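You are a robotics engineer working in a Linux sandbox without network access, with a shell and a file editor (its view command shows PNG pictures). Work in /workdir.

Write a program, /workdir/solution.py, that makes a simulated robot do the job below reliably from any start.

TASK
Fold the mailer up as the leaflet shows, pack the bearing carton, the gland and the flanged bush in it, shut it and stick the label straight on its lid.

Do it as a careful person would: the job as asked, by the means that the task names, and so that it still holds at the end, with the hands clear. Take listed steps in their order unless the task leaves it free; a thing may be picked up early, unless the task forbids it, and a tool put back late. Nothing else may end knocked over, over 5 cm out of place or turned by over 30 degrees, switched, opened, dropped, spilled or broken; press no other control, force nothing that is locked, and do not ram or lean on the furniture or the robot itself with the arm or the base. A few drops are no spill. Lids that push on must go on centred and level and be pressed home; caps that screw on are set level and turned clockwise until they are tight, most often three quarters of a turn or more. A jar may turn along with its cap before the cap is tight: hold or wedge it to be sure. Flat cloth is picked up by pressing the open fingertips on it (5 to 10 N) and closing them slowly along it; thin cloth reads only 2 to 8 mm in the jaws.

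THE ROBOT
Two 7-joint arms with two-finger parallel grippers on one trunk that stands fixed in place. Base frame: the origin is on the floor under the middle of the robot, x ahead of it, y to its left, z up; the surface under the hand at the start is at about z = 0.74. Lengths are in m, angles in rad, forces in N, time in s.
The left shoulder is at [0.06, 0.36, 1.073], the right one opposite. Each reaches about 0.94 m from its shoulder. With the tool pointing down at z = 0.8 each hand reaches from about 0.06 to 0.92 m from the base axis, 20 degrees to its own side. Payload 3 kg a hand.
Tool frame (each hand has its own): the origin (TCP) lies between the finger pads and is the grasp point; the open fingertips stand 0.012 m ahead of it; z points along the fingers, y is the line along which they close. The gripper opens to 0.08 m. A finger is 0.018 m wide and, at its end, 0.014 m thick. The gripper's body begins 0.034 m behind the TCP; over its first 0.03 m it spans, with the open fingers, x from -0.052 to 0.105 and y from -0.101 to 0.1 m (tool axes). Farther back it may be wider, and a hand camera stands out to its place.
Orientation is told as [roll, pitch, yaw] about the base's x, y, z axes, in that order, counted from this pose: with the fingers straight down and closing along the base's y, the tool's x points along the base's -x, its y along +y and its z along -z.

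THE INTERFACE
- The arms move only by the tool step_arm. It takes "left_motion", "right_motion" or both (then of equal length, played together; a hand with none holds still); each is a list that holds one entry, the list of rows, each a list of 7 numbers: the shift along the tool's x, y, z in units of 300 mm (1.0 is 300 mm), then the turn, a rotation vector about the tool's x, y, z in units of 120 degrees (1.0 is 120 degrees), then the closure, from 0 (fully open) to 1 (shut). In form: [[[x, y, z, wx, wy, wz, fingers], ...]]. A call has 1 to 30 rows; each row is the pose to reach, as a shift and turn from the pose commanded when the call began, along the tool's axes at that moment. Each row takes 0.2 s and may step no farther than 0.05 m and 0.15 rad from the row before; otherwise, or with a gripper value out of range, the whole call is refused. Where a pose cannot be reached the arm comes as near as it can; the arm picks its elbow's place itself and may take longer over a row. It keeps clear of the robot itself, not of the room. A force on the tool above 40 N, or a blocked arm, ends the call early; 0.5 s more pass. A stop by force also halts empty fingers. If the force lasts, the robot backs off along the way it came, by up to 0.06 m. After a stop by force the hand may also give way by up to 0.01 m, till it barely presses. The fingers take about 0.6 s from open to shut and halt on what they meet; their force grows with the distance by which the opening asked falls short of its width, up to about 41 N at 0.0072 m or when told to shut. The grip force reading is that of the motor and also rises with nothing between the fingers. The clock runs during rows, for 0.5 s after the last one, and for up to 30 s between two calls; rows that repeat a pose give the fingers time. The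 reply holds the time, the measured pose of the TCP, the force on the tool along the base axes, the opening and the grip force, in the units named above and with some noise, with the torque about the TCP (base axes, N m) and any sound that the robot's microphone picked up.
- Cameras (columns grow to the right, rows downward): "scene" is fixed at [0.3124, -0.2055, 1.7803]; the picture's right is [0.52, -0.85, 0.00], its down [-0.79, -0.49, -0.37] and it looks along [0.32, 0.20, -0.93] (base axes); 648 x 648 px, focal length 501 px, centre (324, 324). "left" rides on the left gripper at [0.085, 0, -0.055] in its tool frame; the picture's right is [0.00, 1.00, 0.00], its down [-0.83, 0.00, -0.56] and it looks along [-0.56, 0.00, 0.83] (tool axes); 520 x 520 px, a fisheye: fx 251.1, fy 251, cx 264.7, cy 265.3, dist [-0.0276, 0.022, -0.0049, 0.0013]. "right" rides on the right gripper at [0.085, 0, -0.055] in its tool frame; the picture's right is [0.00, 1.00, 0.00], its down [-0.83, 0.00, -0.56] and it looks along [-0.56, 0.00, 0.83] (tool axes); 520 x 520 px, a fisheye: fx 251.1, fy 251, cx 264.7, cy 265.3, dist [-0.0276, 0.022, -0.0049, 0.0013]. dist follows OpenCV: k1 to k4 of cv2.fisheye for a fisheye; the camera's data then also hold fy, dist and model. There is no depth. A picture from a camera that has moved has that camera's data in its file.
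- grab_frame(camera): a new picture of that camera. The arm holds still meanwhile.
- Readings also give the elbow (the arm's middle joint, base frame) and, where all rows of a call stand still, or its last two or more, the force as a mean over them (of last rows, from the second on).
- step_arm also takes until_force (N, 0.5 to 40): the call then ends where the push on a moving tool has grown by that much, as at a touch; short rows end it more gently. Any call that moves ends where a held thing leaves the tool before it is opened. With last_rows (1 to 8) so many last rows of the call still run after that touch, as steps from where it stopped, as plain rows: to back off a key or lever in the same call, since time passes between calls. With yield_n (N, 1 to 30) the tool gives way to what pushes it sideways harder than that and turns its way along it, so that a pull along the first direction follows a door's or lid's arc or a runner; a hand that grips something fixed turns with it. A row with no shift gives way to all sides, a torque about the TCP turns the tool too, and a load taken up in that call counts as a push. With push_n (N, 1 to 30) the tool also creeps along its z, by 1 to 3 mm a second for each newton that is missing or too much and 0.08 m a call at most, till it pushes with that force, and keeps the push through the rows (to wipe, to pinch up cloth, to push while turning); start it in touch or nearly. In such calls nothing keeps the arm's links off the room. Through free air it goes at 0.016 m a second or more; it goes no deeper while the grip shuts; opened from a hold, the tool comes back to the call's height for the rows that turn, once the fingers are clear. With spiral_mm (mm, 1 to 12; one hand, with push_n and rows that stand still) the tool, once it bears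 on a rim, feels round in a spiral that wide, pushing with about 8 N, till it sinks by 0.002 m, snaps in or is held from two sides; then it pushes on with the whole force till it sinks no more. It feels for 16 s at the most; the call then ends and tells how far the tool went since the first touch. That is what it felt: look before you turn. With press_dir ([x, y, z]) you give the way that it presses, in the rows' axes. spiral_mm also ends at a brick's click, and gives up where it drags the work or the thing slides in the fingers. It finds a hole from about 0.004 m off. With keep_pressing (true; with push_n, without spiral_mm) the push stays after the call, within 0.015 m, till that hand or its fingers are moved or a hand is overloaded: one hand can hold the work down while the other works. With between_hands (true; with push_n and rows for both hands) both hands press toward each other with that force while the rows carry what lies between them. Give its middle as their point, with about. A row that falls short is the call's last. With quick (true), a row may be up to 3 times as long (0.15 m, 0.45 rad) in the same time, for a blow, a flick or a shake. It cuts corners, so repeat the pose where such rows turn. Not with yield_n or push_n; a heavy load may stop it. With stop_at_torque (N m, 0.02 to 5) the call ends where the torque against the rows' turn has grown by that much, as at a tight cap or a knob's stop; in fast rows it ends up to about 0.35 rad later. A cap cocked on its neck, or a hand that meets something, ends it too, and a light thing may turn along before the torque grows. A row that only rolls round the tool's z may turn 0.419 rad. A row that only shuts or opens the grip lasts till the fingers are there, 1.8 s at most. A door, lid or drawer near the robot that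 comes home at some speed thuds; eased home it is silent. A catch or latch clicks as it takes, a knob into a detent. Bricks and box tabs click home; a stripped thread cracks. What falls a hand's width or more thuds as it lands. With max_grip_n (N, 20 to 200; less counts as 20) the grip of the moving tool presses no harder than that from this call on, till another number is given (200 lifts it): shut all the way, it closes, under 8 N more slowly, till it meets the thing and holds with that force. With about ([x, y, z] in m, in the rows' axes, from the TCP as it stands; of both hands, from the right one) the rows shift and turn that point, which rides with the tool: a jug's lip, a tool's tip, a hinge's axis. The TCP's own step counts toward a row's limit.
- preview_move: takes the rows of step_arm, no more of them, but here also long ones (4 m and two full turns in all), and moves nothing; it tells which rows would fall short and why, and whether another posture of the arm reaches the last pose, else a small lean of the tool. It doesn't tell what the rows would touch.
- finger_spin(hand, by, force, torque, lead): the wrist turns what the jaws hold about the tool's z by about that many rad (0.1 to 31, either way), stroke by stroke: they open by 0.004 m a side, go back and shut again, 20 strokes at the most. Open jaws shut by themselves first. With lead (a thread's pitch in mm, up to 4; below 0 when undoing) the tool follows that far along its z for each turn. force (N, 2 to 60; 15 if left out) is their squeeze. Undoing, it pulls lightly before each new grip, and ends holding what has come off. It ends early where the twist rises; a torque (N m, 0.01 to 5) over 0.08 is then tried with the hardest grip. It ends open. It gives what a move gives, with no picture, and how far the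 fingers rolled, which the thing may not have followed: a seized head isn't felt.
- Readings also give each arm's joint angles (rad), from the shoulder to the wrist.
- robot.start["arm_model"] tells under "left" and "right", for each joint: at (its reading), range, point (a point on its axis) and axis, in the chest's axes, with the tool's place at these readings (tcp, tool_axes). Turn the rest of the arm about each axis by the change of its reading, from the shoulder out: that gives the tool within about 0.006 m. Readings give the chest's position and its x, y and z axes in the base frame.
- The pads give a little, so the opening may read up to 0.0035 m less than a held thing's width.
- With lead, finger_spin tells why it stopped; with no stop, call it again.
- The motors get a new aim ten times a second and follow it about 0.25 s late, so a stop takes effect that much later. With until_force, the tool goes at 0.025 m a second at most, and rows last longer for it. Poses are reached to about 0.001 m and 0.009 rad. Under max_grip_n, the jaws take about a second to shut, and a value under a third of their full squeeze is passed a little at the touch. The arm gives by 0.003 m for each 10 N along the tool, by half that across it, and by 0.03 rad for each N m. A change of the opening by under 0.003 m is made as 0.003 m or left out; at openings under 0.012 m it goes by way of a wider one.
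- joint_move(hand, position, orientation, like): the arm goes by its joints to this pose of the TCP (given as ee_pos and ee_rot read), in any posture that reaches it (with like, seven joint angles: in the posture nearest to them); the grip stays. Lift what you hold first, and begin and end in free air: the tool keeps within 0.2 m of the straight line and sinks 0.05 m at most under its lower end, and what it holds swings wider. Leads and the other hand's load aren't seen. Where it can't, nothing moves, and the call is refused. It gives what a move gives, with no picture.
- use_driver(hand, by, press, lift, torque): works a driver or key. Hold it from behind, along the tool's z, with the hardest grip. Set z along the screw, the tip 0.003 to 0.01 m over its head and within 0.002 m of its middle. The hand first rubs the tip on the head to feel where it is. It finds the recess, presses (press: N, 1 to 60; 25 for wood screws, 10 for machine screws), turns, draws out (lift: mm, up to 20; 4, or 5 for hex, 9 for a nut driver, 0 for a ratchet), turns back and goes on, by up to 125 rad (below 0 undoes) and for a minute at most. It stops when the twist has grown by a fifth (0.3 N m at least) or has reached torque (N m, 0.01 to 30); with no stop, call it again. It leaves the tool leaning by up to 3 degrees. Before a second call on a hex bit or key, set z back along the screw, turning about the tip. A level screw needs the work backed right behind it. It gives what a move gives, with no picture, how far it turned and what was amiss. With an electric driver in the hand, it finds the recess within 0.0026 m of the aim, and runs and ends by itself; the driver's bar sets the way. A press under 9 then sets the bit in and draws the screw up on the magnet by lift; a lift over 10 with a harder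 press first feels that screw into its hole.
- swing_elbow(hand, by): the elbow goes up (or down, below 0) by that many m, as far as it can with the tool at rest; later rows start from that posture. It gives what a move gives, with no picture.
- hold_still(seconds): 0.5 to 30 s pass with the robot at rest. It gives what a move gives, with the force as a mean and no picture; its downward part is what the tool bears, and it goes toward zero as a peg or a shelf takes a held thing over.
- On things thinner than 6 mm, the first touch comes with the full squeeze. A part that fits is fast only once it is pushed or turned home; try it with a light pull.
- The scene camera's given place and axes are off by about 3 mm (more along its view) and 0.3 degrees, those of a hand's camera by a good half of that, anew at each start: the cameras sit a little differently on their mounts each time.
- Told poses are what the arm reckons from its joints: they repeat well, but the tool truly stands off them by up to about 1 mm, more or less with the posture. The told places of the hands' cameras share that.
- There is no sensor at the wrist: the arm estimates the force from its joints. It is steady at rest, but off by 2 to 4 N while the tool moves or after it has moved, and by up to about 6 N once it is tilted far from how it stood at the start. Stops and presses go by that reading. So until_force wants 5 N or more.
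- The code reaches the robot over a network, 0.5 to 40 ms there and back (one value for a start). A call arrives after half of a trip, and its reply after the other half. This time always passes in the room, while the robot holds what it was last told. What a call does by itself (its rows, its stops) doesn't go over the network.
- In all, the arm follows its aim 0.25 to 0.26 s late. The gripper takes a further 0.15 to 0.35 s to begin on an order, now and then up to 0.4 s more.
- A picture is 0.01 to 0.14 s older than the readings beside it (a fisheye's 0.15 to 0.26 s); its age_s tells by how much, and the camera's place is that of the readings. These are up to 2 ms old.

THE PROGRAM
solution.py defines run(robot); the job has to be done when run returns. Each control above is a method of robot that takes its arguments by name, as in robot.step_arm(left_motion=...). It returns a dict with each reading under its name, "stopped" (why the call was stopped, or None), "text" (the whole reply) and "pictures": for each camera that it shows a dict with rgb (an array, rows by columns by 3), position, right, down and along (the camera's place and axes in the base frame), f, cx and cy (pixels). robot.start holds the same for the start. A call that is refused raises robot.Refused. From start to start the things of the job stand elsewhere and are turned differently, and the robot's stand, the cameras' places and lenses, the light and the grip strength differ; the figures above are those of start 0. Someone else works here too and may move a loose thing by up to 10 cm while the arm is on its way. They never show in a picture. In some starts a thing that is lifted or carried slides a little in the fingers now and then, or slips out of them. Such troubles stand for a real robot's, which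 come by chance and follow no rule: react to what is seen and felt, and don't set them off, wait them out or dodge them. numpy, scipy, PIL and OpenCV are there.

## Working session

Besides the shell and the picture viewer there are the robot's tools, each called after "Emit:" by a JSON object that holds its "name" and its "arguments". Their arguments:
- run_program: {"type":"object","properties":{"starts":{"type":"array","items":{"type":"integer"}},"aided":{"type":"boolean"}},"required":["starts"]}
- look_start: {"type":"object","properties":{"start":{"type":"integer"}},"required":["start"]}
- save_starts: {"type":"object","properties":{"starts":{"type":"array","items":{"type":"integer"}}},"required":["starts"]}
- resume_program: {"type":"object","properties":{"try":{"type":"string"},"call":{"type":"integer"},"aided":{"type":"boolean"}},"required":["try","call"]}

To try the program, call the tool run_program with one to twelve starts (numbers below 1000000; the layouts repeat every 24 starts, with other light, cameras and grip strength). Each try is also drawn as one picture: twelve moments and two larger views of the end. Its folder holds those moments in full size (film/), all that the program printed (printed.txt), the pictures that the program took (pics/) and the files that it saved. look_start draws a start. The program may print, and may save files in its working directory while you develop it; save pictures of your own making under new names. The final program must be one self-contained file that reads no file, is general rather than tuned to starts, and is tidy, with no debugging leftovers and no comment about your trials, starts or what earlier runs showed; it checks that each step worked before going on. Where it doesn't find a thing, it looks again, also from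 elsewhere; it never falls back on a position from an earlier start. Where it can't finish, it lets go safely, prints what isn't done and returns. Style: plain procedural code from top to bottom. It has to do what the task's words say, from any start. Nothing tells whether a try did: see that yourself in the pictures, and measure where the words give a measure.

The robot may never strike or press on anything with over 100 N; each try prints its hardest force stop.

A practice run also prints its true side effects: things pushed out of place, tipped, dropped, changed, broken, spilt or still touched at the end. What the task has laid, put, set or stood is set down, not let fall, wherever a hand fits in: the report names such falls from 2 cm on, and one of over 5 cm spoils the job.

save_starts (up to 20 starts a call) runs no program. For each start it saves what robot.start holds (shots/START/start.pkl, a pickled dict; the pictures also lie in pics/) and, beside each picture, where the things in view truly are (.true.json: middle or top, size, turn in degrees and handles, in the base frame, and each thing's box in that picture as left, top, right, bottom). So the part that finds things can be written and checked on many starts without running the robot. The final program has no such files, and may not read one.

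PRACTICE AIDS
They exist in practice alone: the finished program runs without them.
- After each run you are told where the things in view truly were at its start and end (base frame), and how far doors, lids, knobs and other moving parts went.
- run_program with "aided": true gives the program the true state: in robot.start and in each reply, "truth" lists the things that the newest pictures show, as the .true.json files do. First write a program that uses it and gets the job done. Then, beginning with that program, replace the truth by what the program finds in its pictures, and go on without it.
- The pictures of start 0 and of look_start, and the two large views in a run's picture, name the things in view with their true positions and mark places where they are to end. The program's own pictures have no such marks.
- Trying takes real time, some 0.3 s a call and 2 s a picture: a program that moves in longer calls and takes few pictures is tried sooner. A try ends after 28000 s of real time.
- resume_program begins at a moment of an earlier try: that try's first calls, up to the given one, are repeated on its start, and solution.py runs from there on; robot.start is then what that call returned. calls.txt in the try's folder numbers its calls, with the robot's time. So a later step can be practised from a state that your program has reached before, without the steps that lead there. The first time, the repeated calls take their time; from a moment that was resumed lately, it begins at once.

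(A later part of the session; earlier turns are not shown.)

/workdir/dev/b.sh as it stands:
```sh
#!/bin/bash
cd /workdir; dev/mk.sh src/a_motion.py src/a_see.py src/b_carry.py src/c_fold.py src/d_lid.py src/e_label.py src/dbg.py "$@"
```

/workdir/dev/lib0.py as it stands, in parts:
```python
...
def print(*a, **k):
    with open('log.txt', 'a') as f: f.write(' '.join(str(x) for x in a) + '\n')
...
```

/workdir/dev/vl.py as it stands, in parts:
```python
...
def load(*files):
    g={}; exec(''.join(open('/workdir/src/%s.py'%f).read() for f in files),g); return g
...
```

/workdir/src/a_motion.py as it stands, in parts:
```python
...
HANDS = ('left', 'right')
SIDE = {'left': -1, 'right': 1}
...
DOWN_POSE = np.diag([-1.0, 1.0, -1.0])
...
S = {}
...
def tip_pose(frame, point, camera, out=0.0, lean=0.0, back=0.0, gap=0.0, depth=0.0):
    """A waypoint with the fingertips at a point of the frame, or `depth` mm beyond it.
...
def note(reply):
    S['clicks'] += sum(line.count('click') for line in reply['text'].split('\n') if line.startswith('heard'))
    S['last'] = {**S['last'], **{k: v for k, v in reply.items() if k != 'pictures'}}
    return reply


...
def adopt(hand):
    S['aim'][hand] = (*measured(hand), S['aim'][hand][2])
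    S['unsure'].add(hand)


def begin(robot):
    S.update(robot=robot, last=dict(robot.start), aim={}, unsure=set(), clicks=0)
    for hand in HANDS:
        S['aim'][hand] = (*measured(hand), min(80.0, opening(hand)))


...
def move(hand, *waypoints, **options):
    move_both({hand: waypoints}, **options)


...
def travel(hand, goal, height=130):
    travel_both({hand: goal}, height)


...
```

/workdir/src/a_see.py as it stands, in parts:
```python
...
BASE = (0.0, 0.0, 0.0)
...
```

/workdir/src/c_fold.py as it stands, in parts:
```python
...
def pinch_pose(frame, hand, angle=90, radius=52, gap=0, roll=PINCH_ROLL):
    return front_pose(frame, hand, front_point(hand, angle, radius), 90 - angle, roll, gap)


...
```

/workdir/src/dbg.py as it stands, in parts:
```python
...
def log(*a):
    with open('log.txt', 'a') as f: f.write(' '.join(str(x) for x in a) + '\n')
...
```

```bash
cd /workdir; cat > dev/vp.py <<'E'
import sys,pickle,glob,os
import numpy as np
for d in sys.argv[1:]:
    print(d)
    prev=None
    for f in sorted(glob.glob(d+'/v*_mailer.pkl')):
        raw,last,k,_=pickle.load(open(f,'rb'))
        if prev is not None and last['time']-prev<25: continue
        prev=last['time']
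        print(' t%3d'%last['time'],k.get('todo'),*[' '.join('%5.2f'%a for a in last[h+'_joint angles'])+' e(%.2f %.2f %.2f) |'%tuple(last[h+'_elbow']) for h in ('left','right')])
E
python3 dev/vp.py runs/114_start63 runs/114_start64 runs/114_start61; grep -h -E "STOP|POSTURE|ATTEMPT" runs/114_start6[34]/log.txt | cut -c1-420
```

```text
runs/114_start63
 t 12 None  0.37  0.35  0.21  1.87 -0.09  0.93  0.62 e(0.23 0.28 1.34) |  0.13  0.08 -0.09  2.24  0.01  0.82  0.04 e(0.17 -0.35 1.38) |
 t 80 5  0.15  0.65  0.42  1.75 -0.35  0.81  0.21 e(0.30 0.29 1.28) |  0.13  0.31 -0.10  2.27  0.05  0.56  0.50 e(0.23 -0.35 1.35) |
 t126 5 -0.24 -0.20  0.45  2.55  0.13  0.77  0.11 e(0.08 0.33 1.40) |  0.36  0.49  0.37  2.22 -0.37  0.49 -0.55 e(0.25 -0.26 1.32) |
 t156 4 -0.11  0.36  0.50  2.61 -0.02  0.15 -1.19 e(0.24 0.34 1.34) | -0.11  0.01  0.66  2.34 -0.01  0.80  0.56 e(0.13 -0.32 1.39) |
 t183 4 -0.11  0.35  0.50  2.61 -0.02  0.16 -1.20 e(0.24 0.34 1.34) |  0.39  0.27  0.07  1.98 -0.02  0.89  0.46 e(0.21 -0.29 1.36) |
 t227 4  0.34  0.13 -0.17  2.19  0.03  0.83  0.15 e(0.18 0.33 1.38) |  0.40  0.54  0.29  2.30 -0.05  0.21 -0.87 e(0.26 -0.25 1.30) |
 t253 4  0.78 -0.20 -0.56  2.55 -0.15  0.77  0.33 e(0.09 0.39 1.40) |  0.34  0.56  0.35  2.26 -0.04  0.28 -0.89 e(0.27 -0.26 1.30) |
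 t295 4  1.14 -0.27 -0.93  2.53 -0.31  0.80  0.45 e(0.10 0.42 1.39) |  0.38  0.56  0.32  2.26 -0.01  0.28 -0.92 e(0.27 -0.25 1.30) |
 t334 4  1.24  0.45 -0.64  2.49  1.25  0.40 -2.10 e(0.17 0.19 1.33) |  0.03  0.03  0.52  2.32 -0.01  0.81  0.54 e(0.14 -0.32 1.39) |
 t362 4  1.24  0.45 -0.64  2.49  1.25  0.40 -2.10 e(0.17 0.19 1.33) | -0.27  0.03  0.81  2.32 -0.03  0.80  0.55 e(0.14 -0.32 1.39) |
 t406 3  0.94  0.81 -1.00  2.48  1.39  0.67 -0.16 e(0.27 0.19 1.26) | -0.30 -0.07  0.73  2.41  0.07  0.78  0.36 e(0.11 -0.32 1.39) |
 t436 3  1.58  0.65 -1.01  2.21  0.86  0.74 -0.01 e(0.13 0.13 1.30) | -0.29 -0.07  0.72  2.41  0.07  0.78  0.37 e(0.11 -0.32 1.39) |
 t513 2  2.02  0.65 -1.82  2.49  0.77  0.99 -0.33 e(0.06 0.17 1.34) | -0.25  0.02  0.79  2.33 -0.02  0.80  0.55 e(0.14 -0.32 1.39) |
 t553 1  1.83  0.55 -2.00  2.55  0.62  0.94 -0.63 e(0.10 0.21 1.36) |  0.90  0.42 -0.10  2.13  0.45  0.15  1.91 e(0.19 -0.21 1.33) |
 t596 1  1.83  0.55 -2.00  2.55  0.62  0.94 -0.64 e(0.10 0.21 1.36) |  0.78  0.52 -0.07  1.68  0.04  0.94  0.70 e(0.22 -0.20 1.31) |
runs/114_start64
 t 11 None  0.16  0.06  0.14  2.27 -0.01  0.81  0.30 e(0.16 0.33 1.38) |  0.38  0.11  0.01  2.21 -0.00  0.83  0.39 e(0.17 -0.32 1.38) |
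 t 76 5  0.01  0.78  0.38  1.51 -0.34  0.92 -0.82 e(0.34 0.33 1.24) |  0.46  0.15  0.14  2.52 -0.05  0.47  0.40 e(0.17 -0.29 1.37) |
 t103 5  0.36  0.23  0.13  2.50  0.76  0.37 -1.81 e(0.20 0.30 1.36) |  0.39  0.23  0.48  2.50 -0.95  0.41  0.18 e(0.18 -0.27 1.36) |
 t157 4  0.27  0.27  0.27  2.68  0.59  0.14 -1.62 e(0.21 0.30 1.36) | -1.50  0.15  2.10  2.43 -0.18  0.79  0.72 e(0.13 -0.36 1.39) |
 t188 4  0.26  0.27  0.28  2.68  0.58  0.14 -1.61 e(0.21 0.30 1.36) | -1.51 -0.48  1.92  2.08  0.56  0.96  0.09 e(0.13 -0.18 1.34) |
 t217 4 -0.16 -0.30  0.41  2.66  0.17  0.78  0.12 e(0.04 0.32 1.40) |  0.75  0.48  0.07  2.37  0.44  0.19 -1.19 e(0.22 -0.21 1.32) |
 t244 4  0.74  0.03 -0.56  2.31  0.02  0.80  0.17 e(0.15 0.34 1.39) |  0.74  0.48  0.08  2.37  0.44  0.19 -1.19 e(0.22 -0.21 1.32) |
 t270 4  1.31 -0.57 -1.10  2.62 -0.65  0.92  0.72 e(0.10 0.51 1.36) |  0.54  0.50  0.23  2.34  0.20  0.24 -1.02 e(0.24 -0.23 1.31) |
 t311 4  1.46 -0.74 -1.23  2.58 -0.83  1.04  0.83 e(0.12 0.56 1.32) |  0.55  0.50  0.23  2.34  0.19  0.23 -1.01 e(0.24 -0.23 1.31) |
 t344 4  2.11 -0.99 -1.98  2.56 -1.55  0.70 -0.17 e(0.27 0.56 1.22) |  0.32 -0.05  0.27  2.41  0.02  0.78  0.57 e(0.11 -0.32 1.39) |
 t384 3  2.07 -0.93 -2.21  2.13 -1.20  0.76  0.75 e(0.25 0.58 1.22) |  0.79 -0.14 -0.32  2.51 -0.07  0.77  0.52 e(0.10 -0.36 1.40) |
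 t428 3  2.58 -1.36 -2.21  1.11 -1.06  1.13  0.36 e(0.37 0.47 1.09) |  0.78 -0.14 -0.31  2.51 -0.07  0.77  0.52 e(0.10 -0.35 1.40) |
 t457 3  2.28 -1.05 -2.22  1.85 -1.13  0.87  0.66 e(0.30 0.55 1.19) |  0.84 -0.15 -0.36  2.51 -0.09  0.77  0.54 e(0.10 -0.36 1.40) |
 t538 2  1.33 -0.57 -1.13  2.60 -0.66  0.92  0.72 e(0.10 0.51 1.36) |  0.89 -0.06 -0.30  2.41 -0.04  0.78  0.61 e(0.12 -0.33 1.39) |
 t571 1  1.10 -0.71 -1.24  2.53 -0.79  1.05  0.43 e(0.04 0.56 1.33) |  1.20  0.41 -0.34  2.17  0.72  0.15  1.75 e(0.16 -0.19 1.33) |
 t615 1  1.09 -0.71 -1.24  2.53 -0.79  1.04  0.43 e(0.04 0.56 1.33) |  0.77  0.46 -0.01  1.77  0.00  0.91  0.77 e(0.21 -0.21 1.32) |
runs/114_start61
 t 11 None  0.27  0.29  0.09  1.95 -0.04  0.91  0.38 e(0.22 0.31 1.35) |  0.31  0.24 -0.06  2.03  0.02  0.88  0.23 e(0.21 -0.32 1.36) |
 t 81 5 -0.02  0.67  0.38  1.72 -0.32  0.82 -0.83 e(0.32 0.33 1.27) |  0.34  0.39 -0.07  2.14  0.04  0.62  1.57 e(0.25 -0.30 1.33) |
 t120 5  0.82 -0.48 -0.61  2.76 -0.37  0.83  0.52 e(0.04 0.46 1.38) | -0.04 -0.21  0.70  2.53  0.19  0.78  0.51 e(0.06 -0.31 1.39) |
 t150 5  1.09 -0.42 -0.89  2.64 -0.45  0.84  0.55 e(0.08 0.46 1.38) | -0.06  0.61  0.80  2.26 -0.82  0.60 -0.20 e(0.29 -0.32 1.30) |
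 t180 4  2.57 -0.46 -2.34  2.65 -0.88  0.20 -0.53 e(0.25 0.41 1.33) | -1.38  0.18  1.97  2.43 -0.23  0.80  0.76 e(0.14 -0.37 1.39) |
 t207 4  2.56 -0.47 -2.33  2.64 -0.88  0.21 -0.53 e(0.25 0.42 1.33) | -0.12  0.21  0.61  2.11 -0.16  0.86  0.59 e(0.20 -0.33 1.37) |
 t251 4  1.89 -0.23 -1.69  2.31 -0.30  0.83  0.40 e(0.16 0.41 1.38) |  0.12  0.58  0.53  2.35 -0.64  0.22 -0.39 e(0.28 -0.29 1.30) |
 t292 4  1.42 -0.71 -1.19  2.60 -0.79  1.01  0.83 e(0.11 0.55 1.33) |  0.06  0.61  0.59  2.32 -0.58  0.29 -0.45 e(0.29 -0.30 1.29) |
 t317 4  1.45 -0.76 -1.22  2.60 -0.84  1.05  0.86 e(0.11 0.57 1.32) |  0.08  0.61  0.58  2.32 -0.59  0.27 -0.44 e(0.29 -0.30 1.29) |
 t350 4  2.10 -1.00 -1.97  2.57 -1.57  0.71 -0.14 e(0.27 0.57 1.22) | -0.45 -0.12  1.04  2.42  0.15  0.79  0.46 e(0.09 -0.30 1.39) |
 t390 3  1.50 -0.74 -2.12  2.66 -1.51  0.62  1.03 e(0.11 0.61 1.28) |  0.37 -0.14  0.11  2.52  0.03  0.77  0.45 e(0.09 -0.34 1.40) |
 t420 3  2.52 -0.82 -2.00  2.34 -1.11  0.60  1.35 e(0.31 0.45 1.26) |  0.37 -0.15  0.11  2.52  0.03  0.77  0.45 e(0.09 -0.34 1.40) |
 t445 3  2.49 -0.72 -1.97  2.32 -1.01  0.79  1.27 e(0.29 0.44 1.29) |  0.36 -0.15  0.12  2.52  0.03  0.77  0.45 e(0.09 -0.34 1.40) |
 t520 2  1.32 -0.59 -1.11  2.62 -0.67  0.93  0.74 e(0.10 0.52 1.36) |  0.40 -0.06  0.19  2.42  0.02  0.78  0.56 e(0.11 -0.32 1.39) |
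 t552 1  1.10 -0.72 -1.24  2.53 -0.80  1.05  0.43 e(0.05 0.56 1.33) |  0.66  0.51  0.28  1.81 -0.68  1.06 -0.19 e(0.22 -0.20 1.31) |
 t588 1  1.10 -0.71 -1.24  2.53 -0.79  1.05  0.42 e(0.04 0.56 1.33) |  0.64  0.44  0.15  1.80 -0.08  0.90  0.83 e(0.22 -0.23 1.32) |
STOP out of reach ['ar as the arm can: row 15 (row 15: the arm would meet the other arm; short by 0.008 m and 0.017 rad)'] [[1.237, 0.452, -0.644, 2.491, 1.253, 0.398, -2.101], [0.002, 0.576, 0.728, 2.009, -0.609, 0.838, 1.087]]
ATTEMPT raise_side a move was stopped: out of reach
STOP out of reach ['ar as the arm can: row 8 (row 8: the arm would meet the other arm; short by 0.008 m and 0.0 rad)'] [[1.237, 0.452, -0.644, 2.492, 1.251, 0.398, -2.101], [-0.031, 0.49, 0.784, 2.0, -0.524, 0.906, 1.037]]
STOP out of reach ['ar as the arm can: row 1 (row 1: the arm would meet the other arm; short by 0.032 m and 0.0 rad)'] [[1.237, 0.452, -0.644, 2.492, 1.251, 0.396, -2.101], [-0.031, 0.49, 0.782, 2.0, -0.524, 0.908, 1.037]]
STOP out of reach ['ar as the arm can: row 1 (row 1: the arm would meet the other arm; short by 0.032 m and 0.0 rad)'] [[1.237, 0.452, -0.644, 2.492, 1.251, 0.396, -2.101], [-0.031, 0.49, 0.782, 2.0, -0.524, 0.908, 1.037]]
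POSTURE right
STOP out of reach ['ar as the arm can: row 1 (row 1: the arm would meet the other arm; short by 0.033 m and 0.0 rad)'] [[1.237, 0.452, -0.644, 2.492, 1.251, 0.396, -2.101], [-0.031, 0.49, 0.782, 2.0, -0.524, 0.908, 1.037]]
STOP stopped in row 15 (right hand): the held thing left the tool; the commanded pose is now th [] [[1.236, 0.45, -0.641, 2.491, 1.251, 0.398, -2.103], [0.18, 0.677, 0.48, 2.014, -0.648, 0.684, 1.108]]
STOP stopped in row 3 (left hand): the held thing left the tool; the commanded pose is now the  [] [[1.169, 0.737, -0.878, 1.721, 0.686, 1.504, -1.524], [-0.637, 0.81, 1.014, 2.171, 1.096, 0.541, -2.433]]
STOP out of reach ['ar as the arm can: row 6 (row 6: joint 7 at its end (1 is at the shoulder); short by 0.002 m and 0.175 rad)'] [[1.833, 0.548, -2.002, 2.55, 0.623, 0.942, -0.635], [1.67, 1.073, -1.257, 1.813, 1.478, 1.527, 2.075]]
STOP out of reach ['ar as the arm can: row 2 (row 2: joint 7 at its end (1 is at the shoulder); short by 0.001 m and 0.14 rad)'] [[1.833, 0.546, -2.002, 2.548, 0.623, 0.942, -0.634], [1.67, 1.073, -1.257, 1.813, 1.477, 1.527, 2.075]]
POSTURE right
STOP out of reach ['ar as the arm can: row 2 (row 2: joint 7 at its end (1 is at the shoulder); short by 0.034 m and 0.017 rad)'] [[1.833, 0.546, -2.002, 2.548, 0.625, 0.942, -0.634], [1.726, 1.182, -1.417, 1.819, 1.562, 1.693, 2.072]]
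STOP out of reach ['ar as the arm can: row 15 (row 15: the arm would meet the other arm; short by 0.009 m and 0.0 rad)'] [[0.272, 0.265, 0.274, 2.684, 0.592, 0.134, -1.62], [-1.679, -0.623, 2.435, 2.234, 1.44, 0.606, -1.981]]
ATTEMPT fold_front_ear a move was stopped: out of reach
STOP out of reach ['ar as the arm can: row 14 (row 14: the arm would meet the other arm; short by 0.018 m and 0.0 rad)'] [[0.26, 0.265, 0.283, 2.684, 0.579, 0.134, -1.609], [-1.936, -0.3, 2.765, 2.393, 0.599, 0.401, -1.274]]
STOP out of reach ['ar as the arm can: row 5 (row 5: the arm would meet the other arm; short by 0.019 m and 0.0 rad)'] [[0.26, 0.265, 0.283, 2.684, 0.579, 0.134, -1.607], [-1.925, -0.298, 2.754, 2.393, 0.602, 0.407, -1.276]]
POSTURE right
STOP out of reach ['ar as the arm can: row 5 (row 5: joint 7 at its end (1 is at the shoulder); short by 0.001 m and 0.052 rad)'] [[1.096, -0.709, -1.236, 2.531, -0.791, 1.045, 0.426], [1.761, 1.052, -1.276, 1.897, 1.492, 1.501, 2.072]]
STOP out of reach ['ar as the arm can: row 2 (row 2: joint 7 at its end (1 is at the shoulder); short by 0.001 m and 0.122 rad)'] [[1.096, -0.709, -1.236, 2.531, -0.791, 1.045, 0.426], [1.789, 1.145, -1.344, 1.897, 1.566, 1.585, 2.068]]
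POSTURE right
STOP out of reach ['ar as the arm can: row 1 (row 1: joint 7 at its end (1 is at the shoulder); short by 0.03 m and 0.0 rad)'] [[1.096, -0.709, -1.237, 2.531, -0.791, 1.045, 0.426], [1.799, 1.175, -1.372, 1.899, 1.588, 1.614, 2.07]]
```

```bash
cd /workdir; cat src/b_carry.py; cat src/d_lid.py
```

```text
# ---------------------------------------------------------------- the flat blank and its surroundings

TURN_POINT = np.array([0.0, 55.0, 0.0])     # middle of the smallest circle round the blank
TRUNK_EDGE = 0.17
PART_RADIUS = {'bearing carton': 36, 'gland': 21, 'flanged bush': 19}
PART_WIDTH = {'bearing carton': 50, 'gland': 36, 'flanged bush': 38}
PART_PERIOD = {'bearing carton': 90, 'gland': 60, 'flanged bush': 30}
GRASP_HEIGHT = 7.0
HAND_BODY = np.array([(x, y, 0) for x in (-25, 25) for y in (-101, 0, 101)] + [(108, 0, 0), (-55, 0, 0)])   # the camera is toward +x
UPRIGHT_REACH = 0.782
SLIDE_HEIGHT = 1.4
CORNERS = list(product((1, -1), ('front', 'back', 'notch'), (0, 90, 180, 270)))     # the side, the corner and the camera's heading
OPPOSITE_CORNERS = [(i, j) for (i, a), (j, b) in product(enumerate(CORNERS), repeat=2)
                    if a[0] != b[0] and {a[1], b[1]} in ({'front', 'back'}, {'notch'})]


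def edge_frame():
    """Where the front wall stands out over the table's edge, as far as the robot's stand leaves room for a finger."""
    return S['edge'] + 0.1235 - np.clip(S['edge'] - TRUNK_EDGE - 0.02, 0.008, 0.018), 0.09, -90.0


def at_edge(frame, goal):
    """Whether a finger fits between the table's edge and the robot's stand under the front wall."""
    x = place(frame, (PINCH_X, -123.5, 0))[0]
    return max(TRUNK_EDGE + 0.018, S['edge'] - 0.03) < x < S['edge'] - 0.007 and apart(frame, goal) < 25


def work_frame():
    """Where the blank is folded: front wall toward the robot, clear of the leaflet, with room for a hand beside the feeder."""
    hand_room = [(x, y, 0) for x in (260, 310, 360) for y in range(-140, 141, 35)]

    def cost(spot):
        room = free_room(place(spot, np.vstack([OUTLINE, hand_room])))
        return 20 * max(0, 16 - room) + 5000 * max(0, max(0.45, S['edge'] + 0.115) - spot[0]) + 1000 * abs(spot[0] - 0.48) + 700 * spot[1]
    return min([(x, y, -90.0) for x in np.arange(0.34, 0.64, 0.005) for y in np.arange(0.09, 0.28, 0.01)], key=cost)


def frames_between(a, b):
    """Frames from a (left out) to b, in short steps, turning about the blank's middle."""
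    p, q = place(a, TURN_POINT), place(b, TURN_POINT)
    count = int(max(1, np.ceil(np.linalg.norm(q - p) / 0.015), np.ceil(abs(b[2] - a[2]) / 4)))
    return [about_middle(p + t * (q - p), a[2] + t * (b[2] - a[2])) for t in np.arange(1, count + 1) / count]


def near(frame, other):
    """The frame, with its yaw counted within half a turn of the other's."""
    return frame[0], frame[1], other[2] + wrap(frame[2] - other[2])


def way_to_work(frame):
    """Sideways first, and then away from the robot, so as to pass the leaflet."""
    beside = near((frame[0], *S['work'][1:]), frame)
    return frames_between(frame, beside) + frames_between(beside, near(S['work'], frame))


def about_middle(middle, yaw):
    return (*(middle[:2] - (turn(UP, yaw) @ TURN_POINT)[:2] / 1000), yaw)


def on_table(frame, overhang):
    """The frame, moved back so that the blank overhangs the table's edge by no more than that: a whole flap would droop and catch."""
    return (frame[0] + max(0, S['edge'] - overhang - place(frame, OUTLINE)[:, 0].min()), *frame[1:])


def corner_point(side, corner, camera, play_mm):
    """The shut fingertips in an inside corner of the blank: beside the front ear or the back ear, or in the notch beside the lid."""
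    wide, deep = (HALF_FINGER, THICK_FINGER) if camera % 180 == 0 else (THICK_FINGER, HALF_FINGER)
    x, y = {'front': (150.2 + wide + play_mm, -59 - deep - play_mm), 'back': (150.2 + wide + play_mm, 59 + deep + play_mm),
            'notch': (93.5 + 2 * deep + wide + 2 * play_mm, 120 + deep + play_mm)}[corner]
    return np.array([side * x, y, 0])


def corner_pose(frame, hand, corner, play_mm=1.0, z=0.0):
    """A hand in a corner, leaning toward its shoulder where it would not reach that far upright."""
    point = corner_point(*corner, play_mm)
    reach, azimuth = from_shoulder(hand, place(frame, point))
    askew = wrap(azimuth - frame[2], 90)
    out, lean = azimuth + 180 - frame[2] - askew, np.clip((reach - UPRIGHT_REACH) / 0.0031 / cos(askew), 0, 23)
    low_edge = sin(lean) * (HALF_FINGER * abs(cos(out - corner[2])) + THICK_FINGER * abs(sin(out - corner[2])))
    return tip_pose(frame, point + UP * (z + low_edge), corner[2], out, lean)


def strokes_of(way):
    """Cuts a way into strokes (frames, the hands' opposite corners), each as long as one hold allows, and tells how awkward they are."""
    hands = np.array([[corner_point(*corner, 4), *(corner_point(*corner, 4) + HAND_BODY @ turn(UP, corner[2]).T)] for corner in CORNERS])
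    points = np.array([place(frame, hands) for frame in way])
    tips, roomy = points[:, :, 0].T, S['room'][map_cells(points)].min(axis=2).T > 8
    yaws = np.array([[frame[2] + camera + 180 for frame in way] for *_, camera in CORNERS])
    picks = dict(zip(HANDS, np.array(OPPOSITE_CORNERS).T))
    strains, elbow_room = 0, 0
    for hand, own in picks.items():
        reach, azimuth = from_shoulder(hand, tips)
        possible = roomy & (np.abs(wrap(yaws - yaw_middle(hand, tips))) < 145) & (reach > 0.325) & (reach < UPRIGHT_REACH + 0.05)
        strains += np.where(possible, np.abs(wrap(yaws)) / 900 + 60 * np.maximum(0, reach - UPRIGHT_REACH), np.inf)[own]
        other = picks[OTHER[hand]]
        elbow_room = np.maximum(elbow_room, reach[other] * sin(azimuth[other] - azimuth[own]) * SIDE[hand])
    strains += np.where(elbow_room > 0.13, 30 * np.maximum(0, 0.2 - elbow_room), np.inf)
    strokes, cost, at = [], 0.0, 0
    while at < len(way) - 1:
        totals = np.cumsum(strains[:, at:], axis=1)
        count = np.isfinite(totals).sum(axis=1).max()
        if count < 2:
            return strokes, np.inf
        best = totals[:, count - 1].argmin()
        strokes.append((way[at:at + count], {hand: CORNERS[own[best]] for hand, own in picks.items()}))
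        cost, at = cost + 6 + totals[best, count - 1], at + count - 1
    return strokes, cost


def ways_between(start, goal):
    """Ways that slide, turn and slide the blank to the goal, each with how far it lets the blank overhang."""
    twist = wrap(goal[2] - start[2])
    if apart(start, goal) < 45:
        return [([start] + frames_between(start, near(goal, start)), 0)]
    twists, ways = [twist, twist - np.copysign(360, twist)][:1 + (abs(twist) > 140)], []
    for twist, overhang, aside, share in product(twists, (0, 0.016, 0.032), (-0.18, -0.13, -0.08, -0.04, 0, 0.04, 0.08), (0, 0.3, 0.6)):
        spot, end = place(goal, TURN_POINT) + (0, aside, 0), (*goal[:2], start[2] + twist)
        stops = [start] + [on_table(frame, overhang) for frame in (about_middle(spot, start[2] + share * twist), about_middle(spot, end[2]), end)]
        way = [start] + [on_table(frame, overhang) for a, b in zip(stops, stops[1:]) for frame in frames_between(a, b)]
        way = [start] + [frame for a, b in zip(way, way[1:] + [end]) for frame in (frames_between(a, b) if apart(a, b) > 32 else [b])]
        ways.append((way, overhang))
    return ways


def plan_slide(start, goal):
    """The strokes along that way to the goal which keeps best clear and in reach."""
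    plans = []
    for way, overhang in ways_between(start, goal):
        room = np.array([free_room(place(frame, OUTLINE)) for frame in way])
        tight = np.maximum(0, np.minimum(16, room[0] + 3 * np.arange(len(way))) - room)
        strokes, cost = strokes_of(way)
        plans.append((cost + (tight ** 2).sum() / 5 + 200 * overhang + 30 * max(0, max(frame[1] for frame in way) - goal[1]), strokes))
    cost, strokes = min(plans, key=lambda plan: plan[0]); log('plan %.1f' % cost, [len(frames) for frames, _ in strokes])
    check(np.isfinite(cost), 'the hands have no room to slide the mailer')
    return strokes


def slide_stroke(way, hold):
    """Takes the blank along a way, caged by the hands' fingertips, unless it has moved or a fingertip comes down on it."""
    def poses(frames, play_mm, z=SLIDE_HEIGHT):
        return {hand: [corner_pose(frame, hand, hold[hand], play_mm, z) for frame in frames] for hand in HANDS}
    travel_both({hand: corner_pose(way[0], hand, hold[hand], 9, 110) for hand in HANDS}); log('hold', hold, len(way))
    if has_moved(*HANDS):
        return
    travel_both({hand: corner_pose(way[0], hand, hold[hand], 9, 10) for hand in HANDS}, 120)
    if not play(poses(way[:1], 9, 1), 3) and all(measured(hand)[0][2] - S['aim'][hand][0][2] < 0.0012 for hand in HANDS):
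        st('down', way[0]); stop = play(poses(way[:1], 1), 3) or play(poses(way[1:], 1), 16, 4.5); st('slid', way[-1])
        S['frame'] = min(way, key=lambda frame: sum(np.linalg.norm(corner_pose(frame, hand, hold[hand])[0] - measured(hand)[0]) for hand in HANDS))
        if not stop:
            play(poses(way[-1:], 5), 3)
    move_both({hand: [raised(S['aim'][hand], 60)] for hand in HANDS})
    travel_both({hand: (*look_pose(square_to_robot(S['frame']), hand)[:2], 0) for hand in HANDS}, 130)
    see_mailer(HANDS)


# ---------------------------------------------------------------- the parts

def part_pose(position, z, grasp, gap):
    camera, lean = grasp
    return tip_pose((position[0], position[1], 0), (0, 0, z), camera, camera + 180, lean, gap=gap)


def choose_grasp(name):
    """The heading of the hand's camera, and the lean that a part near the left shoulder calls for."""
    part = S['parts'][name]
    reach, azimuth = from_shoulder('left', part)

    def lean(camera):
        return max(0, 0.335 - reach) / 0.0036 / max(0.1, cos(camera - azimuth - 180))

    def cost(camera):
        fingers = [part[:2] + heading(camera + side)[:2] * 0.048 for side in (90, -90)]
        near = min([1000 * np.linalg.norm(finger - other[:2]) - PART_RADIUS[key]
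                    for finger in fingers for key, other in S['parts'].items() if key != name] + [16])
        return abs(wrap(camera - azimuth - 180)) / 20 + max(0, lean(camera) - 30) - near - min(10, free_room(place((*part[:2], camera), HAND_BODY))) / 2
    camera = min((part[2] + turns for turns in range(0, 360, PART_PERIOD[name])), key=cost)
    return camera, min(38, lean(camera))


def holds_part(name):
    return 20 < opening('left') < PART_WIDTH[name] + 8


def pick_part(name):
    """Takes a part from the table with the left hand, after a last look at it. Returns the grasp."""
    for _ in range(6):
        part, grasp = S['parts'][name], choose_grasp(name)
        travel('left', part_pose(part, 65, grasp, 80), 100)
        seen = see_part(name, take_pictures('left'))
        twist = wrap(seen[2] - part[2], PART_PERIOD[name])
        if np.hypot(seen[0] - part[0], seen[1] - part[1]) > 0.012 or abs(twist) > 12:
            continue
        grasp = (grasp[0] + twist, grasp[1])
        travel('left', part_pose(seen, 26, grasp, 80), 30)
        if not play({'left': [part_pose(seen, GRASP_HEIGHT, grasp, 80)]}, step=4):
            grip('left', 0, 3, max_grip_n=20); st('gripped ' + name, S['frame'], ['left'])
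            if holds_part(name):
                return grasp
            let_go('left', 80)
        move('left', raised(S['aim']['left'], 55))
    raise Trouble('the %s could not be taken' % name)


def parking_spot(way, name):
    """None if the part is out of the blank's way and in easy reach, else the nearest free spot that is."""
    cage = [(x, y, 0) for x in (-175, 175) for y in (-90, 90, 140)]
    hand_room = [(x, y, 0) for x in (-260, -300, -340) for y in (-25, 15)] + [(-215, 85, 0), (-260, 85, 0)]
    swept = np.vstack([place(frame, np.vstack([OUTLINE, cage])) for frame in way] + [place(way[-1], hand_room)])[:, :2]

    def clear(spot, margin):
        return (spot[1] > way[-1][1] + 0.22 and from_shoulder('left', spot)[0] > 0.316 + margin / 1000
                and 1000 * np.linalg.norm(swept - spot, axis=1).min() > PART_RADIUS[name] + margin)
    here = np.array(S['parts'][name][:2])
    if clear(here, 20):
        return None
    spots = [np.array([x, y]) for x in np.arange(S['edge'] + 0.06, 0.82, 0.02) for y in np.arange(0.3, 0.64, 0.02)]
    spots = [spot for spot in spots if free_room(spot) > 50 and free_room(spot + (0.06, 0)) > 50 and from_shoulder('left', spot)[0] < 0.76
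             and all(np.linalg.norm(spot - other[:2]) > 0.085 for key, other in S['parts'].items() if key != name) and clear(spot, 34)]
    if not spots:
        raise Trouble('no free spot for the %s' % name)
    return min(spots, key=lambda spot: np.linalg.norm(spot - here))


def park_part(name, spot):
    before = pick_part(name)
    S['parts'][name] = (*spot, 0.0)
    grasp = (from_shoulder('left', spot)[1] + 180, before[1])
    travel('left', part_pose(spot, GRASP_HEIGHT + 10, grasp, 0), 42)
    if holds_part(name):
        play({'left': [part_pose(spot, GRASP_HEIGHT + 0.3, grasp, 0)]}, step=2.5); st('parked ' + name, S['frame'], ['left'])
    let_go('left', 80)
    move('left', raised(S['aim']['left'], 60))
    see_part(name, take_pictures('left'))


def clear_the_way(strokes):
    """Puts aside the parts that lie in the blank's way."""
    way = [frame for frames, _ in strokes for frame in frames]
    way += way_to_work(way[-1])
    for _ in range(9):
        spots = [(name, spot) for name in PART_HEIGHT for spot in [parking_spot(way, name)] if spot is not None]
        if not spots:
            return
        travel('right', rest_pose('right'), 200)
        park_part(*spots[0])
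    raise Trouble('the parts could not be put aside')


def bring_to_edge():
    """Slides the blank till its front wall overhangs the table's edge."""
    goal, lag = edge_frame(), 0.002; log('edge %.3f' % S['edge'], 'work', np.round(S['work'], 3), 'from', np.round(S['frame'], 3))
    for _ in range(10):
        strokes = plan_slide(S['frame'], (goal[0] - lag, *goal[1:]))
        clear_the_way(strokes)
        for way, hold in strokes:
            if at_edge(S['frame'], goal) or apart(S['frame'], way[0]) > 20:
                break
            slide_stroke([near(S['frame'], way[0])] + way[1:], hold)
        if at_edge(S['frame'], goal):
            return
        if apart(S['frame'], goal) < 15:
            lag += (place(S['frame'], (PINCH_X, -123.5, 0)) - place(goal, (PINCH_X, -123.5, 0)))[0]
    raise Trouble('the mailer did not come to the edge')


# ---------------------------------------------------------------- packing

PACKING = {'gland': (-49, -22, 12, 15), 'flanged bush': (49, -22, 12, 15), 'bearing carton': (0, -2, 0, 24)}


def packing_pose(frame, name, above=0.0, gap=0.0):
    x, y, lean, z = PACKING[name]
    return tip_pose(frame, (x, y, z + above), -90, 180 if x > 0 else 0, lean, gap=gap)


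def put_in(name):
    """Brings a part round the lid's wing and sets it down in the box. Tells whether it stayed in the fingers till there."""
    travel('right', look_pose(S['frame'], 'right', (60, 0, 0)), 260)
    pick_part(name)
    see_mailer(['right'])
    for height in (60, 270, 270):
        frame = S['frame']
        beside = [(*tip_pose(frame, point, -90)[:2], None) for point in ((-265, 20, 90), (-175, -12, 90))]
        if local(frame, S['aim']['left'][0])[1] > 0 or height > 60:
            move('left', *route('left', beside[0], height), beside[1])
        travel('left', packing_pose(frame, name, 70), 100)
        if not has_moved('right'):
            break
    if holds_part(name):
        play({'left': [packing_pose(frame, name, 12)]}, step=16)
        play({'left': [packing_pose(frame, name)]}, step=3); st('down', frame)
    held = holds_part(name)
    let_go('left', opening('left') + 7)
    move('left', packing_pose(frame, name, 72, None), *beside[::-1])
    if not held:
        travel('left', tip_pose(frame, (-20, 10, 240), -90, gap=80), 260)
        see_part(name, take_pictures('left'))
        travel('left', beside[0], 260)
    return held


def in_box(name):
    x, y, _ = local(S['frame'], (*S['parts'][name][:2], TABLE))
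    return abs(x) < 82 and abs(y) < 50


def pack():
    for name in PACKING:
        check(any(put_in(name) or in_box(name) for _ in range(4)), 'the %s did not get into the box' % name); where()
        del S['parts'][name]


# ---------------------------------------------------------------- the lid

LID_HINGE = np.array([0.0, 59.0, 66.6])
LID_LENGTH, WING_HINGE = 114.6, 87.0


def wing_pose(frame, hand, x, y, gap, z=128):
    """A hand that comes from its own side, with the fingers closing across the upright lid."""
    return tip_pose(frame, (SIDE[hand] * (x + 3.5), y, z), outward(hand), outward(hand), 66, gap=gap)


def fold_wing(frame, hand):
    """The front finger sweeps the wing round, and the fingers then squeeze it flat on the lid."""
    def sweep(angle, z=128):
        return wing_pose(frame, hand, WING_HINGE + 44 * cos(angle) + MID * sin(angle),
                         LID_HINGE[1] - 44 * sin(angle) + MID * cos(angle) + THICK_FINGER + 20, 40, z)
    travel(hand, wing_pose(frame, hand, 175, 110, 40), 190)
    move(hand, sweep(-20), step=25); st('behind', frame)
    move(hand, *[sweep(angle) for angle in (0, 15, 30, 45, 60, 75, 90)], step=12); st('90', frame)
    move(hand, wing_pose(frame, hand, 62, 49, 40), step=8); st('in', frame)
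    move(hand, *[wing_pose(frame, hand, 62, 58 - gap * 9 / 40, gap) for gap in (32, 24, 16, 8, 0, 0)], max_grip_n=200); st('squeezed', frame)
    check(4 < opening(hand) < 9, 'the %s wing is not folded' % hand)


def leave_wing(frame, hand):
    move(hand, *[wing_pose(frame, hand, 62, 58 - gap * 9 / 40, gap) for gap in (12, 12, 24, 40, 40)]); st('opened', frame)
    move(hand, wing_pose(frame, hand, 130, 49, 40), step=14); st('rest', frame)


def lid_point(lid, tuck, radius):
    """A point (Y, z) on the outside of the lid or its tuck, that far from the crease between them (below 0: on the lid)."""
    angle = lid + (tuck if radius > 0 else 0)
    return LID_HINGE[1:] + LID_LENGTH * np.array([-sin(lid), cos(lid)]) + [MID * cos(angle) - radius * sin(angle), MID * sin(angle) + radius * cos(angle)]


def tuck_pose(frame, hand, point, lean, gap, back):
    return tip_pose(frame, (0, *point), outward(hand), -90, lean, back, gap)


def straddling(frame, hand, lid):
    """The fingertips on both faces of the lid's front corner."""
    front, rear = lid_point(lid, 110, 42), lid_point(lid, 110, -46)
    return tuck_pose(frame, hand, (front + rear) / 2, np.degrees(np.arctan2(*(rear - front)[::-1])), np.linalg.norm(rear - front), 0)


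def fold_tuck(frame, hand):
    """The front finger sweeps the tuck over, and the rear one then closes on the lid behind it."""
    def sweep(angle, gap=76):
        back = np.interp(angle, (35, 70), (THICK_FINGER, 0)) + gap / 2
        return tuck_pose(frame, hand, lid_point(0, angle, np.interp(angle, (35, 70), (48, 42))), np.interp(angle, (-25, 35), (-8, -32)), gap, -back)
    travel(hand, sweep(-25), 275); st('behind', frame)
    move(hand, *[sweep(angle) for angle in (0, 15, 35, 55, 70)], step=10); st('70', frame)
    move(hand, *[sweep(angle) for angle in (85, 100, 110)], step=8); st('110', frame)
    move(hand, sweep(110, 66), *[straddling(frame, hand, 0)] * 3, step=6); st('straddled', frame)


def shut_lid(frame, hand):
    """The fingers swing the lid down with its tuck bent in, till the tuck is behind the front wall, and one presses it home."""
    def pressing(lid, lean, gap=80):
        return tuck_pose(frame, hand, lid_point(lid, 0, -46), lean, gap, gap / 2)
    for lids in ((8, 16, 24, 32), (38, 44, 50), (55, 60, 64)):
        move(hand, *[straddling(frame, hand, lid) for lid in lids], step=9, swing=4); st('lid %d' % lids[-1], frame)
    move(hand, pressing(65, 20, 60), pressing(67, 10, 76), step=4, swing=4); st('open', frame)
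    move(hand, *[pressing(lid, 0) for lid in (74, 80, 86, 90)], step=5, swing=4); st('lid 90', frame)
    move(hand, raised(pressing(90, 0), -3), step=1); st('pressed', frame)
    move(hand, raised(pressing(90, 0), 80), step=10); st('off', frame)


def shut():
    """Folds the wings and the tuck, each while the other hand holds the box, and shuts the lid."""
    for _ in range(3):
        travel('left', pinch_pose(S['frame'], 'left', 90, 90, 30), 100)
        if not has_moved('right'):
            break
        travel('left', look_pose(S['frame'], 'left'), 270)
    take_front_wall('left', 50, 88.5)
    if apart(S['frame'], S['work']) > 25:
        travel('right', look_pose(S['work'], 'right', (60, 0, 40)), 270)
        move('left', *[pinch_pose(frame, 'left', 88.5, 50.5) for frame in way_to_work(S['frame'])], step=12, swing=3)
        S['frame'] = S['work']
        see_mailer(['right'])
    frame = S['frame']
    fold_wing(frame, 'right')
    leave_front_wall('left')
    fold_wing(frame, 'left')
    leave_wing(frame, 'left')
    fold_tuck(frame, 'left')
    leave_wing(frame, 'right')
    shut_lid(frame, 'left')
    travel_both({hand: look_pose(frame, hand) for hand in HANDS}, 200)
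    see_mailer(HANDS, *[{'lid': lid, 'tuck': 90, 'left wing': 95, 'right wing': 95} for lid in (90, 70, 50)]); where()
    check(angle_of('lid') > 84, 'the lid did not stay shut')
```

```bash
cd /workdir; for d in runs/09[0-9]_* runs/1*; do n=$(grep -c "STAGE" $d/log.txt 2>/dev/null); m=$(grep -o -E "(meet the other arm|joint [0-9] at its end|meet the [a-z]+)" $d/log.txt 2>/dev/null | sort | uniq -c | tr -s ' ' | tr '\n' ';'); [ "$n" -gt 1 -o -n "$m" ] && echo "$d $n $m"; done 2>/dev/null; sed -n 1,60p dev/kin.py
```

```text
runs/091_start25 0  1 meet the other arm;
runs/092_start28 2 
runs/093_start25 5  1 meet the other arm;
runs/093_start28 1  1 meet the other arm;
runs/095_start28 2 
runs/098_start30 2 
runs/098_start34 1  2 meet the other arm;
runs/098_start36 1  1 meet the other arm;
runs/099_start29 2 
runs/099_start34 2 
runs/099_start36 2 
runs/099_start46 2 
runs/100_start24 4 
runs/100_start26 4 
runs/100_start28 3 
runs/100_start33 2  2 meet the other arm;
runs/101_start24 2 
runs/102_start48 6 
runs/102_start49 6 
runs/102_start50 6 
runs/102_start51 2 
runs/102_start55 2 
runs/102_start56 2 
runs/104_start51 0  1 meet the other arm;
runs/107_start52 5 
runs/107_start53 6 
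runs/107_start54 5 
runs/107_start55 5 
runs/107_start56 5 
runs/107_start57 2  1 meet the other arm;
runs/107_start58 2  1 meet the other arm;
runs/107_start59 5 
runs/114_start60 5 
runs/114_start61 6 
runs/114_start62 6 
runs/114_start63 6  3 joint 7 at its end; 5 meet the other arm;
runs/114_start64 6  3 joint 7 at its end; 3 meet the other arm;
runs/114_start65 6 
import numpy as np, pickle
from scipy.spatial.transform import Rotation as Rot
ST=pickle.load(open('/workdir/shots/4/start.pkl','rb'))
CH=np.array([0,0,1.073])
def rodr(a,t):
    K=np.array([[0,-a[2],a[1]],[a[2],0,-a[0]],[-a[1],a[0],0]]); return np.eye(3)+np.sin(t)*K+(1-np.cos(t))*K@K
class Arm:
    def __init__(s,h):
        m=ST['arm_model'][h]; s.h=h; s.q0=np.array(m['at']); s.lim=np.array(m['range']); s.P=np.array(m['point'])+CH; s.A=np.array(m['axis']); s.A/=np.linalg.norm(s.A,axis=1)[:,None]
        s.t=np.array(m['tcp'])+CH; s.R=Rot.from_matrix(np.array(m['tool_axes']).T).as_matrix()
        s.home=np.array([0,0,0,2.1,0,1.0,0])
    def fk(s,q):
        R=np.eye(3); t=np.zeros(3); P=[];A=[];F=[]
        for i in range(7):
            P.append(R@s.P[i]+t); A.append(R@s.A[i]); Q=rodr(s.A[i],q[i]-s.q0[i]); t=t+R@(s.P[i]-Q@s.P[i]); R=R@Q
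        return R@s.t+t,R@s.R,np.array(P),np.array(A)
    def ik(s,p,R,q,n=40,null=0.0):
        q=np.array(q,float)
        for it in range(n):
            t,Rt,P,A=s.fk(q); e=np.r_[p-t,0.3*Rot.from_matrix(R@Rt.T).as_rotvec()]
            if np.linalg.norm(e)<2e-4 and (it>8 or not null): break
            J=np.vstack([np.cross(A,t-P).T,0.3*A.T])
            u=(q-s.lim.mean(1))/(np.ptp(s.lim,axis=1)/2); w=1/(1+20*np.clip(np.abs(u)-0.85,0,1)**2/0.0225)
            Jp=(J*w).T@np.linalg.inv((J*w)@J.T+1e-5*np.eye(6)); dq=Jp@e
            if null: dq+=(np.eye(7)-Jp@J)@(-null*u**3*w)
            m=np.abs(dq).max(); q=np.clip(q+dq*min(1,0.3/max(m,1e-9)),s.lim[:,0],s.lim[:,1])
        t,Rt,P,A=s.fk(q)
        return q,np.linalg.norm(p-t)+0.3*Rot.from_matrix(R@Rt.T).magnitude()
    def margin(s,q): return np.minimum(q-s.lim[:,0],s.lim[:,1]-q)
    def balls(s,q,gap=0.08):
        t,R,P,A=s.fk(q); B=[]
        def seg(a,b,r,n): B.extend([(*(a+(b-a)*k/(n-1)),r) for k in range(n)])
        seg(P[0]-[0,0,0.3],P[0],0.075,4); seg(P[0],P[2],0.065,5); seg(P[3]-A[3]*0.05,P[3]+A[3]*0.05,0.06,2)
        w=P[4]; f=A[4]*np.sign(A[4]@(P[4]-P[3])); e=w-f*0.384
        seg(e,w-f*0.2,0.062,4); sgn=1
        seg(w-f*0.2+A[5]*0.04*sgn,w+A[5]*0.08*sgn,0.05,4); seg(w-A[5]*0.02,w,0.055,2)
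        z=R[:,2]; seg(t-z*0.245,t-z*0.13,0.048,3)
        return np.array(B)
ARM={h:Arm(h) for h in ('left','right')}
def look_R(z,xh):
    z=np.array(z,float); z/=np.linalg.norm(z); x=np.array(xh,float); x-=z*(x@z); x/=np.linalg.norm(x); return np.column_stack([x,np.cross(z,x),z])
def best(h,p,R):
    a=ARM[h]; out=(-9,None)
    for q7 in (-2.5,-0.8,1.0):
        q,e=a.ik(np.array(p),R,[0.3,0.3,0,2.1,0,0.8,q7],60,0.3)
        if e<2e-3 and a.margin(q).min()>out[0]: out=(a.margin(q).min(),q)
    return out
```

```bash
cd /workdir; for d in runs/09[0-9]_* runs/10*; do grep -H -B1 -A2 "meet the other arm" $d/log.txt 2>/dev/null | sed -E "s/\['ar as the arm can: row [0-9]+ //; s/ t[0-9.]+ .*//; s/the arm would meet the other arm//; s/log.txt//; s/runs.//" | cut -c1-230; done 2>/dev/null | head -60
```

```text
091_start25/-   MISFIT
091_start25/:STOP out of reach (row 2: ; short by 0.012 m and 0.105 rad)'] [[0.377, 0.518, 0.581, 1.972, -0.405, 0.764, 1.054], [-1.456, 0.291, 1.686, 2.457, -0.424, 0.766, -0.3]]
091_start25/-TROUBLE a move was stopped: out of reach
091_start25/-trouble
093_start25/-v37 l
093_start25/:STOP out of reach (row 3: ; short by 0.011 m and 0.0 rad)'] [[0.257, 0.213, -0.248, 2.07, 0.065, 0.869, -0.475], [1.283, 0.77, -0.578, 1.463, -0.117, 1.438, -0.216]]
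093_start25/-TROUBLE a move was stopped: out of reach
093_start25/-trouble
093_start28/-upright
093_start28/:STOP out of reach (row 1: ; short by 0.018 m and 0.0 rad)'] [[-0.314, 0.098, 0.972, 2.768, 0.939, 0.216, -1.845], [0.419, 0.325, 0.496, 2.553, -0.569, 0.335, -0.129]]
093_start28/-TROUBLE a move was stopped: out of reach
093_start28/-trouble
098_start34/-v11 lr
098_start34/:STOP out of reach ['r as the arm can: row 2 (row 2: ; short by 0.027 m and 0.105 rad)', 'ar as the arm can: row 2 (row 2: the arm would meet the other arm; short by 0.012 m and 0.07 rad)'] [[0.745, 0.284, -0.117, 2.23
098_start34/-TROUBLE a move was stopped: out of reach
098_start34/-trouble
098_start36/-v13 lr
098_start36/:STOP out of reach ['r as the arm can: row 3 (row 3: ; short by 0.014 m and 0.0 rad)'] [[0.857, 0.347, -0.183, 2.145, 0.105, 0.661, 1.056], [0.134, 0.785, 0.349, 1.508, -0.353, 0.695, 0.157]]
098_start36/-TROUBLE a move was stopped: out of reach
098_start36/-trouble
100_start33/-back up fw 78.5 bw 85.9
100_start33/:STOP out of reach (row 5: ; short by 0.002 m and 0.07 rad)'] [[-1.585, -0.457, 2.389, 2.667, 1.381, 0.197, -0.494], [-0.112, 0.66, 0.843, 2.456, -1.646, 0.405, 0.567]]
100_start33/-ATTEMPT raise_back_wall a move was stopped: out of reach
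100_start33/-v18 l
--
100_start33/-taken
100_start33/:STOP out of reach (row 1: ; short by 0.028 m and 0.0 rad)'] [[1.801, 0.384, -0.939, 2.758, 1.632, 0.382, -2.258], [-0.534, 0.567, 1.3, 2.529, -0.946, 0.515, -0.012]]
100_start33/-TROUBLE a move was stopped: out of reach
100_start33/-trouble
104_start51/-open fw 85.9 bw 0.8
104_start51/:STOP out of reach (row 3: ; short by 0.005 m and 0.0 rad)'] [[0.019, 0.672, 0.403, 2.162, 0.197, 0.246, -1.424], [0.351, 0.457, 0.394, 2.288, -0.387, 0.463, -0.52]]
104_start51/-TROUBLE a move was stopped: out of reach
104_start51/-trouble
107_start57/-taken
107_start57/:STOP out of reach (row 1: ; short by 0.004 m and 0.0 rad)'] [[-0.08, 0.182, 0.347, 2.817, 0.745, 0.15, -2.046], [0.237, 0.468, 0.716, 2.115, -0.367, 0.553, -0.391]]
107_start57/-TROUBLE a move was stopped: out of reach
107_start57/-trouble
107_start58/-taken
107_start58/:STOP out of reach (row 1: ; short by 0.01 m and 0.0 rad)'] [[0.93, 0.337, -0.522, 2.574, 1.035, 0.375, -2.131], [-0.042, 0.522, 0.853, 2.135, -0.482, 0.576, -0.452]]
107_start58/-TROUBLE a move was stopped: out of reach
107_start58/-trouble
```

```bash
cd /workdir; cat > src/t4.py <<'E'

def qs(h): return ' '.join('%5.2f'%a for a in S['last'][h+'_joint angles'])+' e(%.2f %.2f %.2f)'%tuple(S['last'][h+'_elbow'])
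def run(robot):
    begin(robot)
    for like in ([-0.6, 0.5, 0.7, 2.3, -0.6, 0.9, 0.0],[-1.1, 0.6, 1.1, 2.3, -0.8, 0.9, 0.0]):
      for hand in HANDS:
        for F in ((0.45,0.09,-90),(0.45,0.2,-90),(0.57,0.09,-90),(0.57,0.22,-90)):
            goal=tip_pose(BASE,(450,-SIDE[hand]*500,280),180,gap=30)
            travel(hand,goal,250)
            note(robot.joint_move(hand=hand, position=goal[0].tolist(), like=like, orientation=Rot.from_matrix(goal[1] @ DOWN_POSE).as_euler('xyz').tolist())); adopt(hand)
            a=qs(hand)
            travel(hand, pinch_pose(F, hand, 90, 90, 30), 120); move(hand,pinch_pose(F, hand, 90, 52, 30)); b=qs(hand)
            log(hand[0],F[:2],a,'|',b)
        travel(hand,goal,250)
E
dev/b.sh src/t4.py
```

```text
(no output)
```

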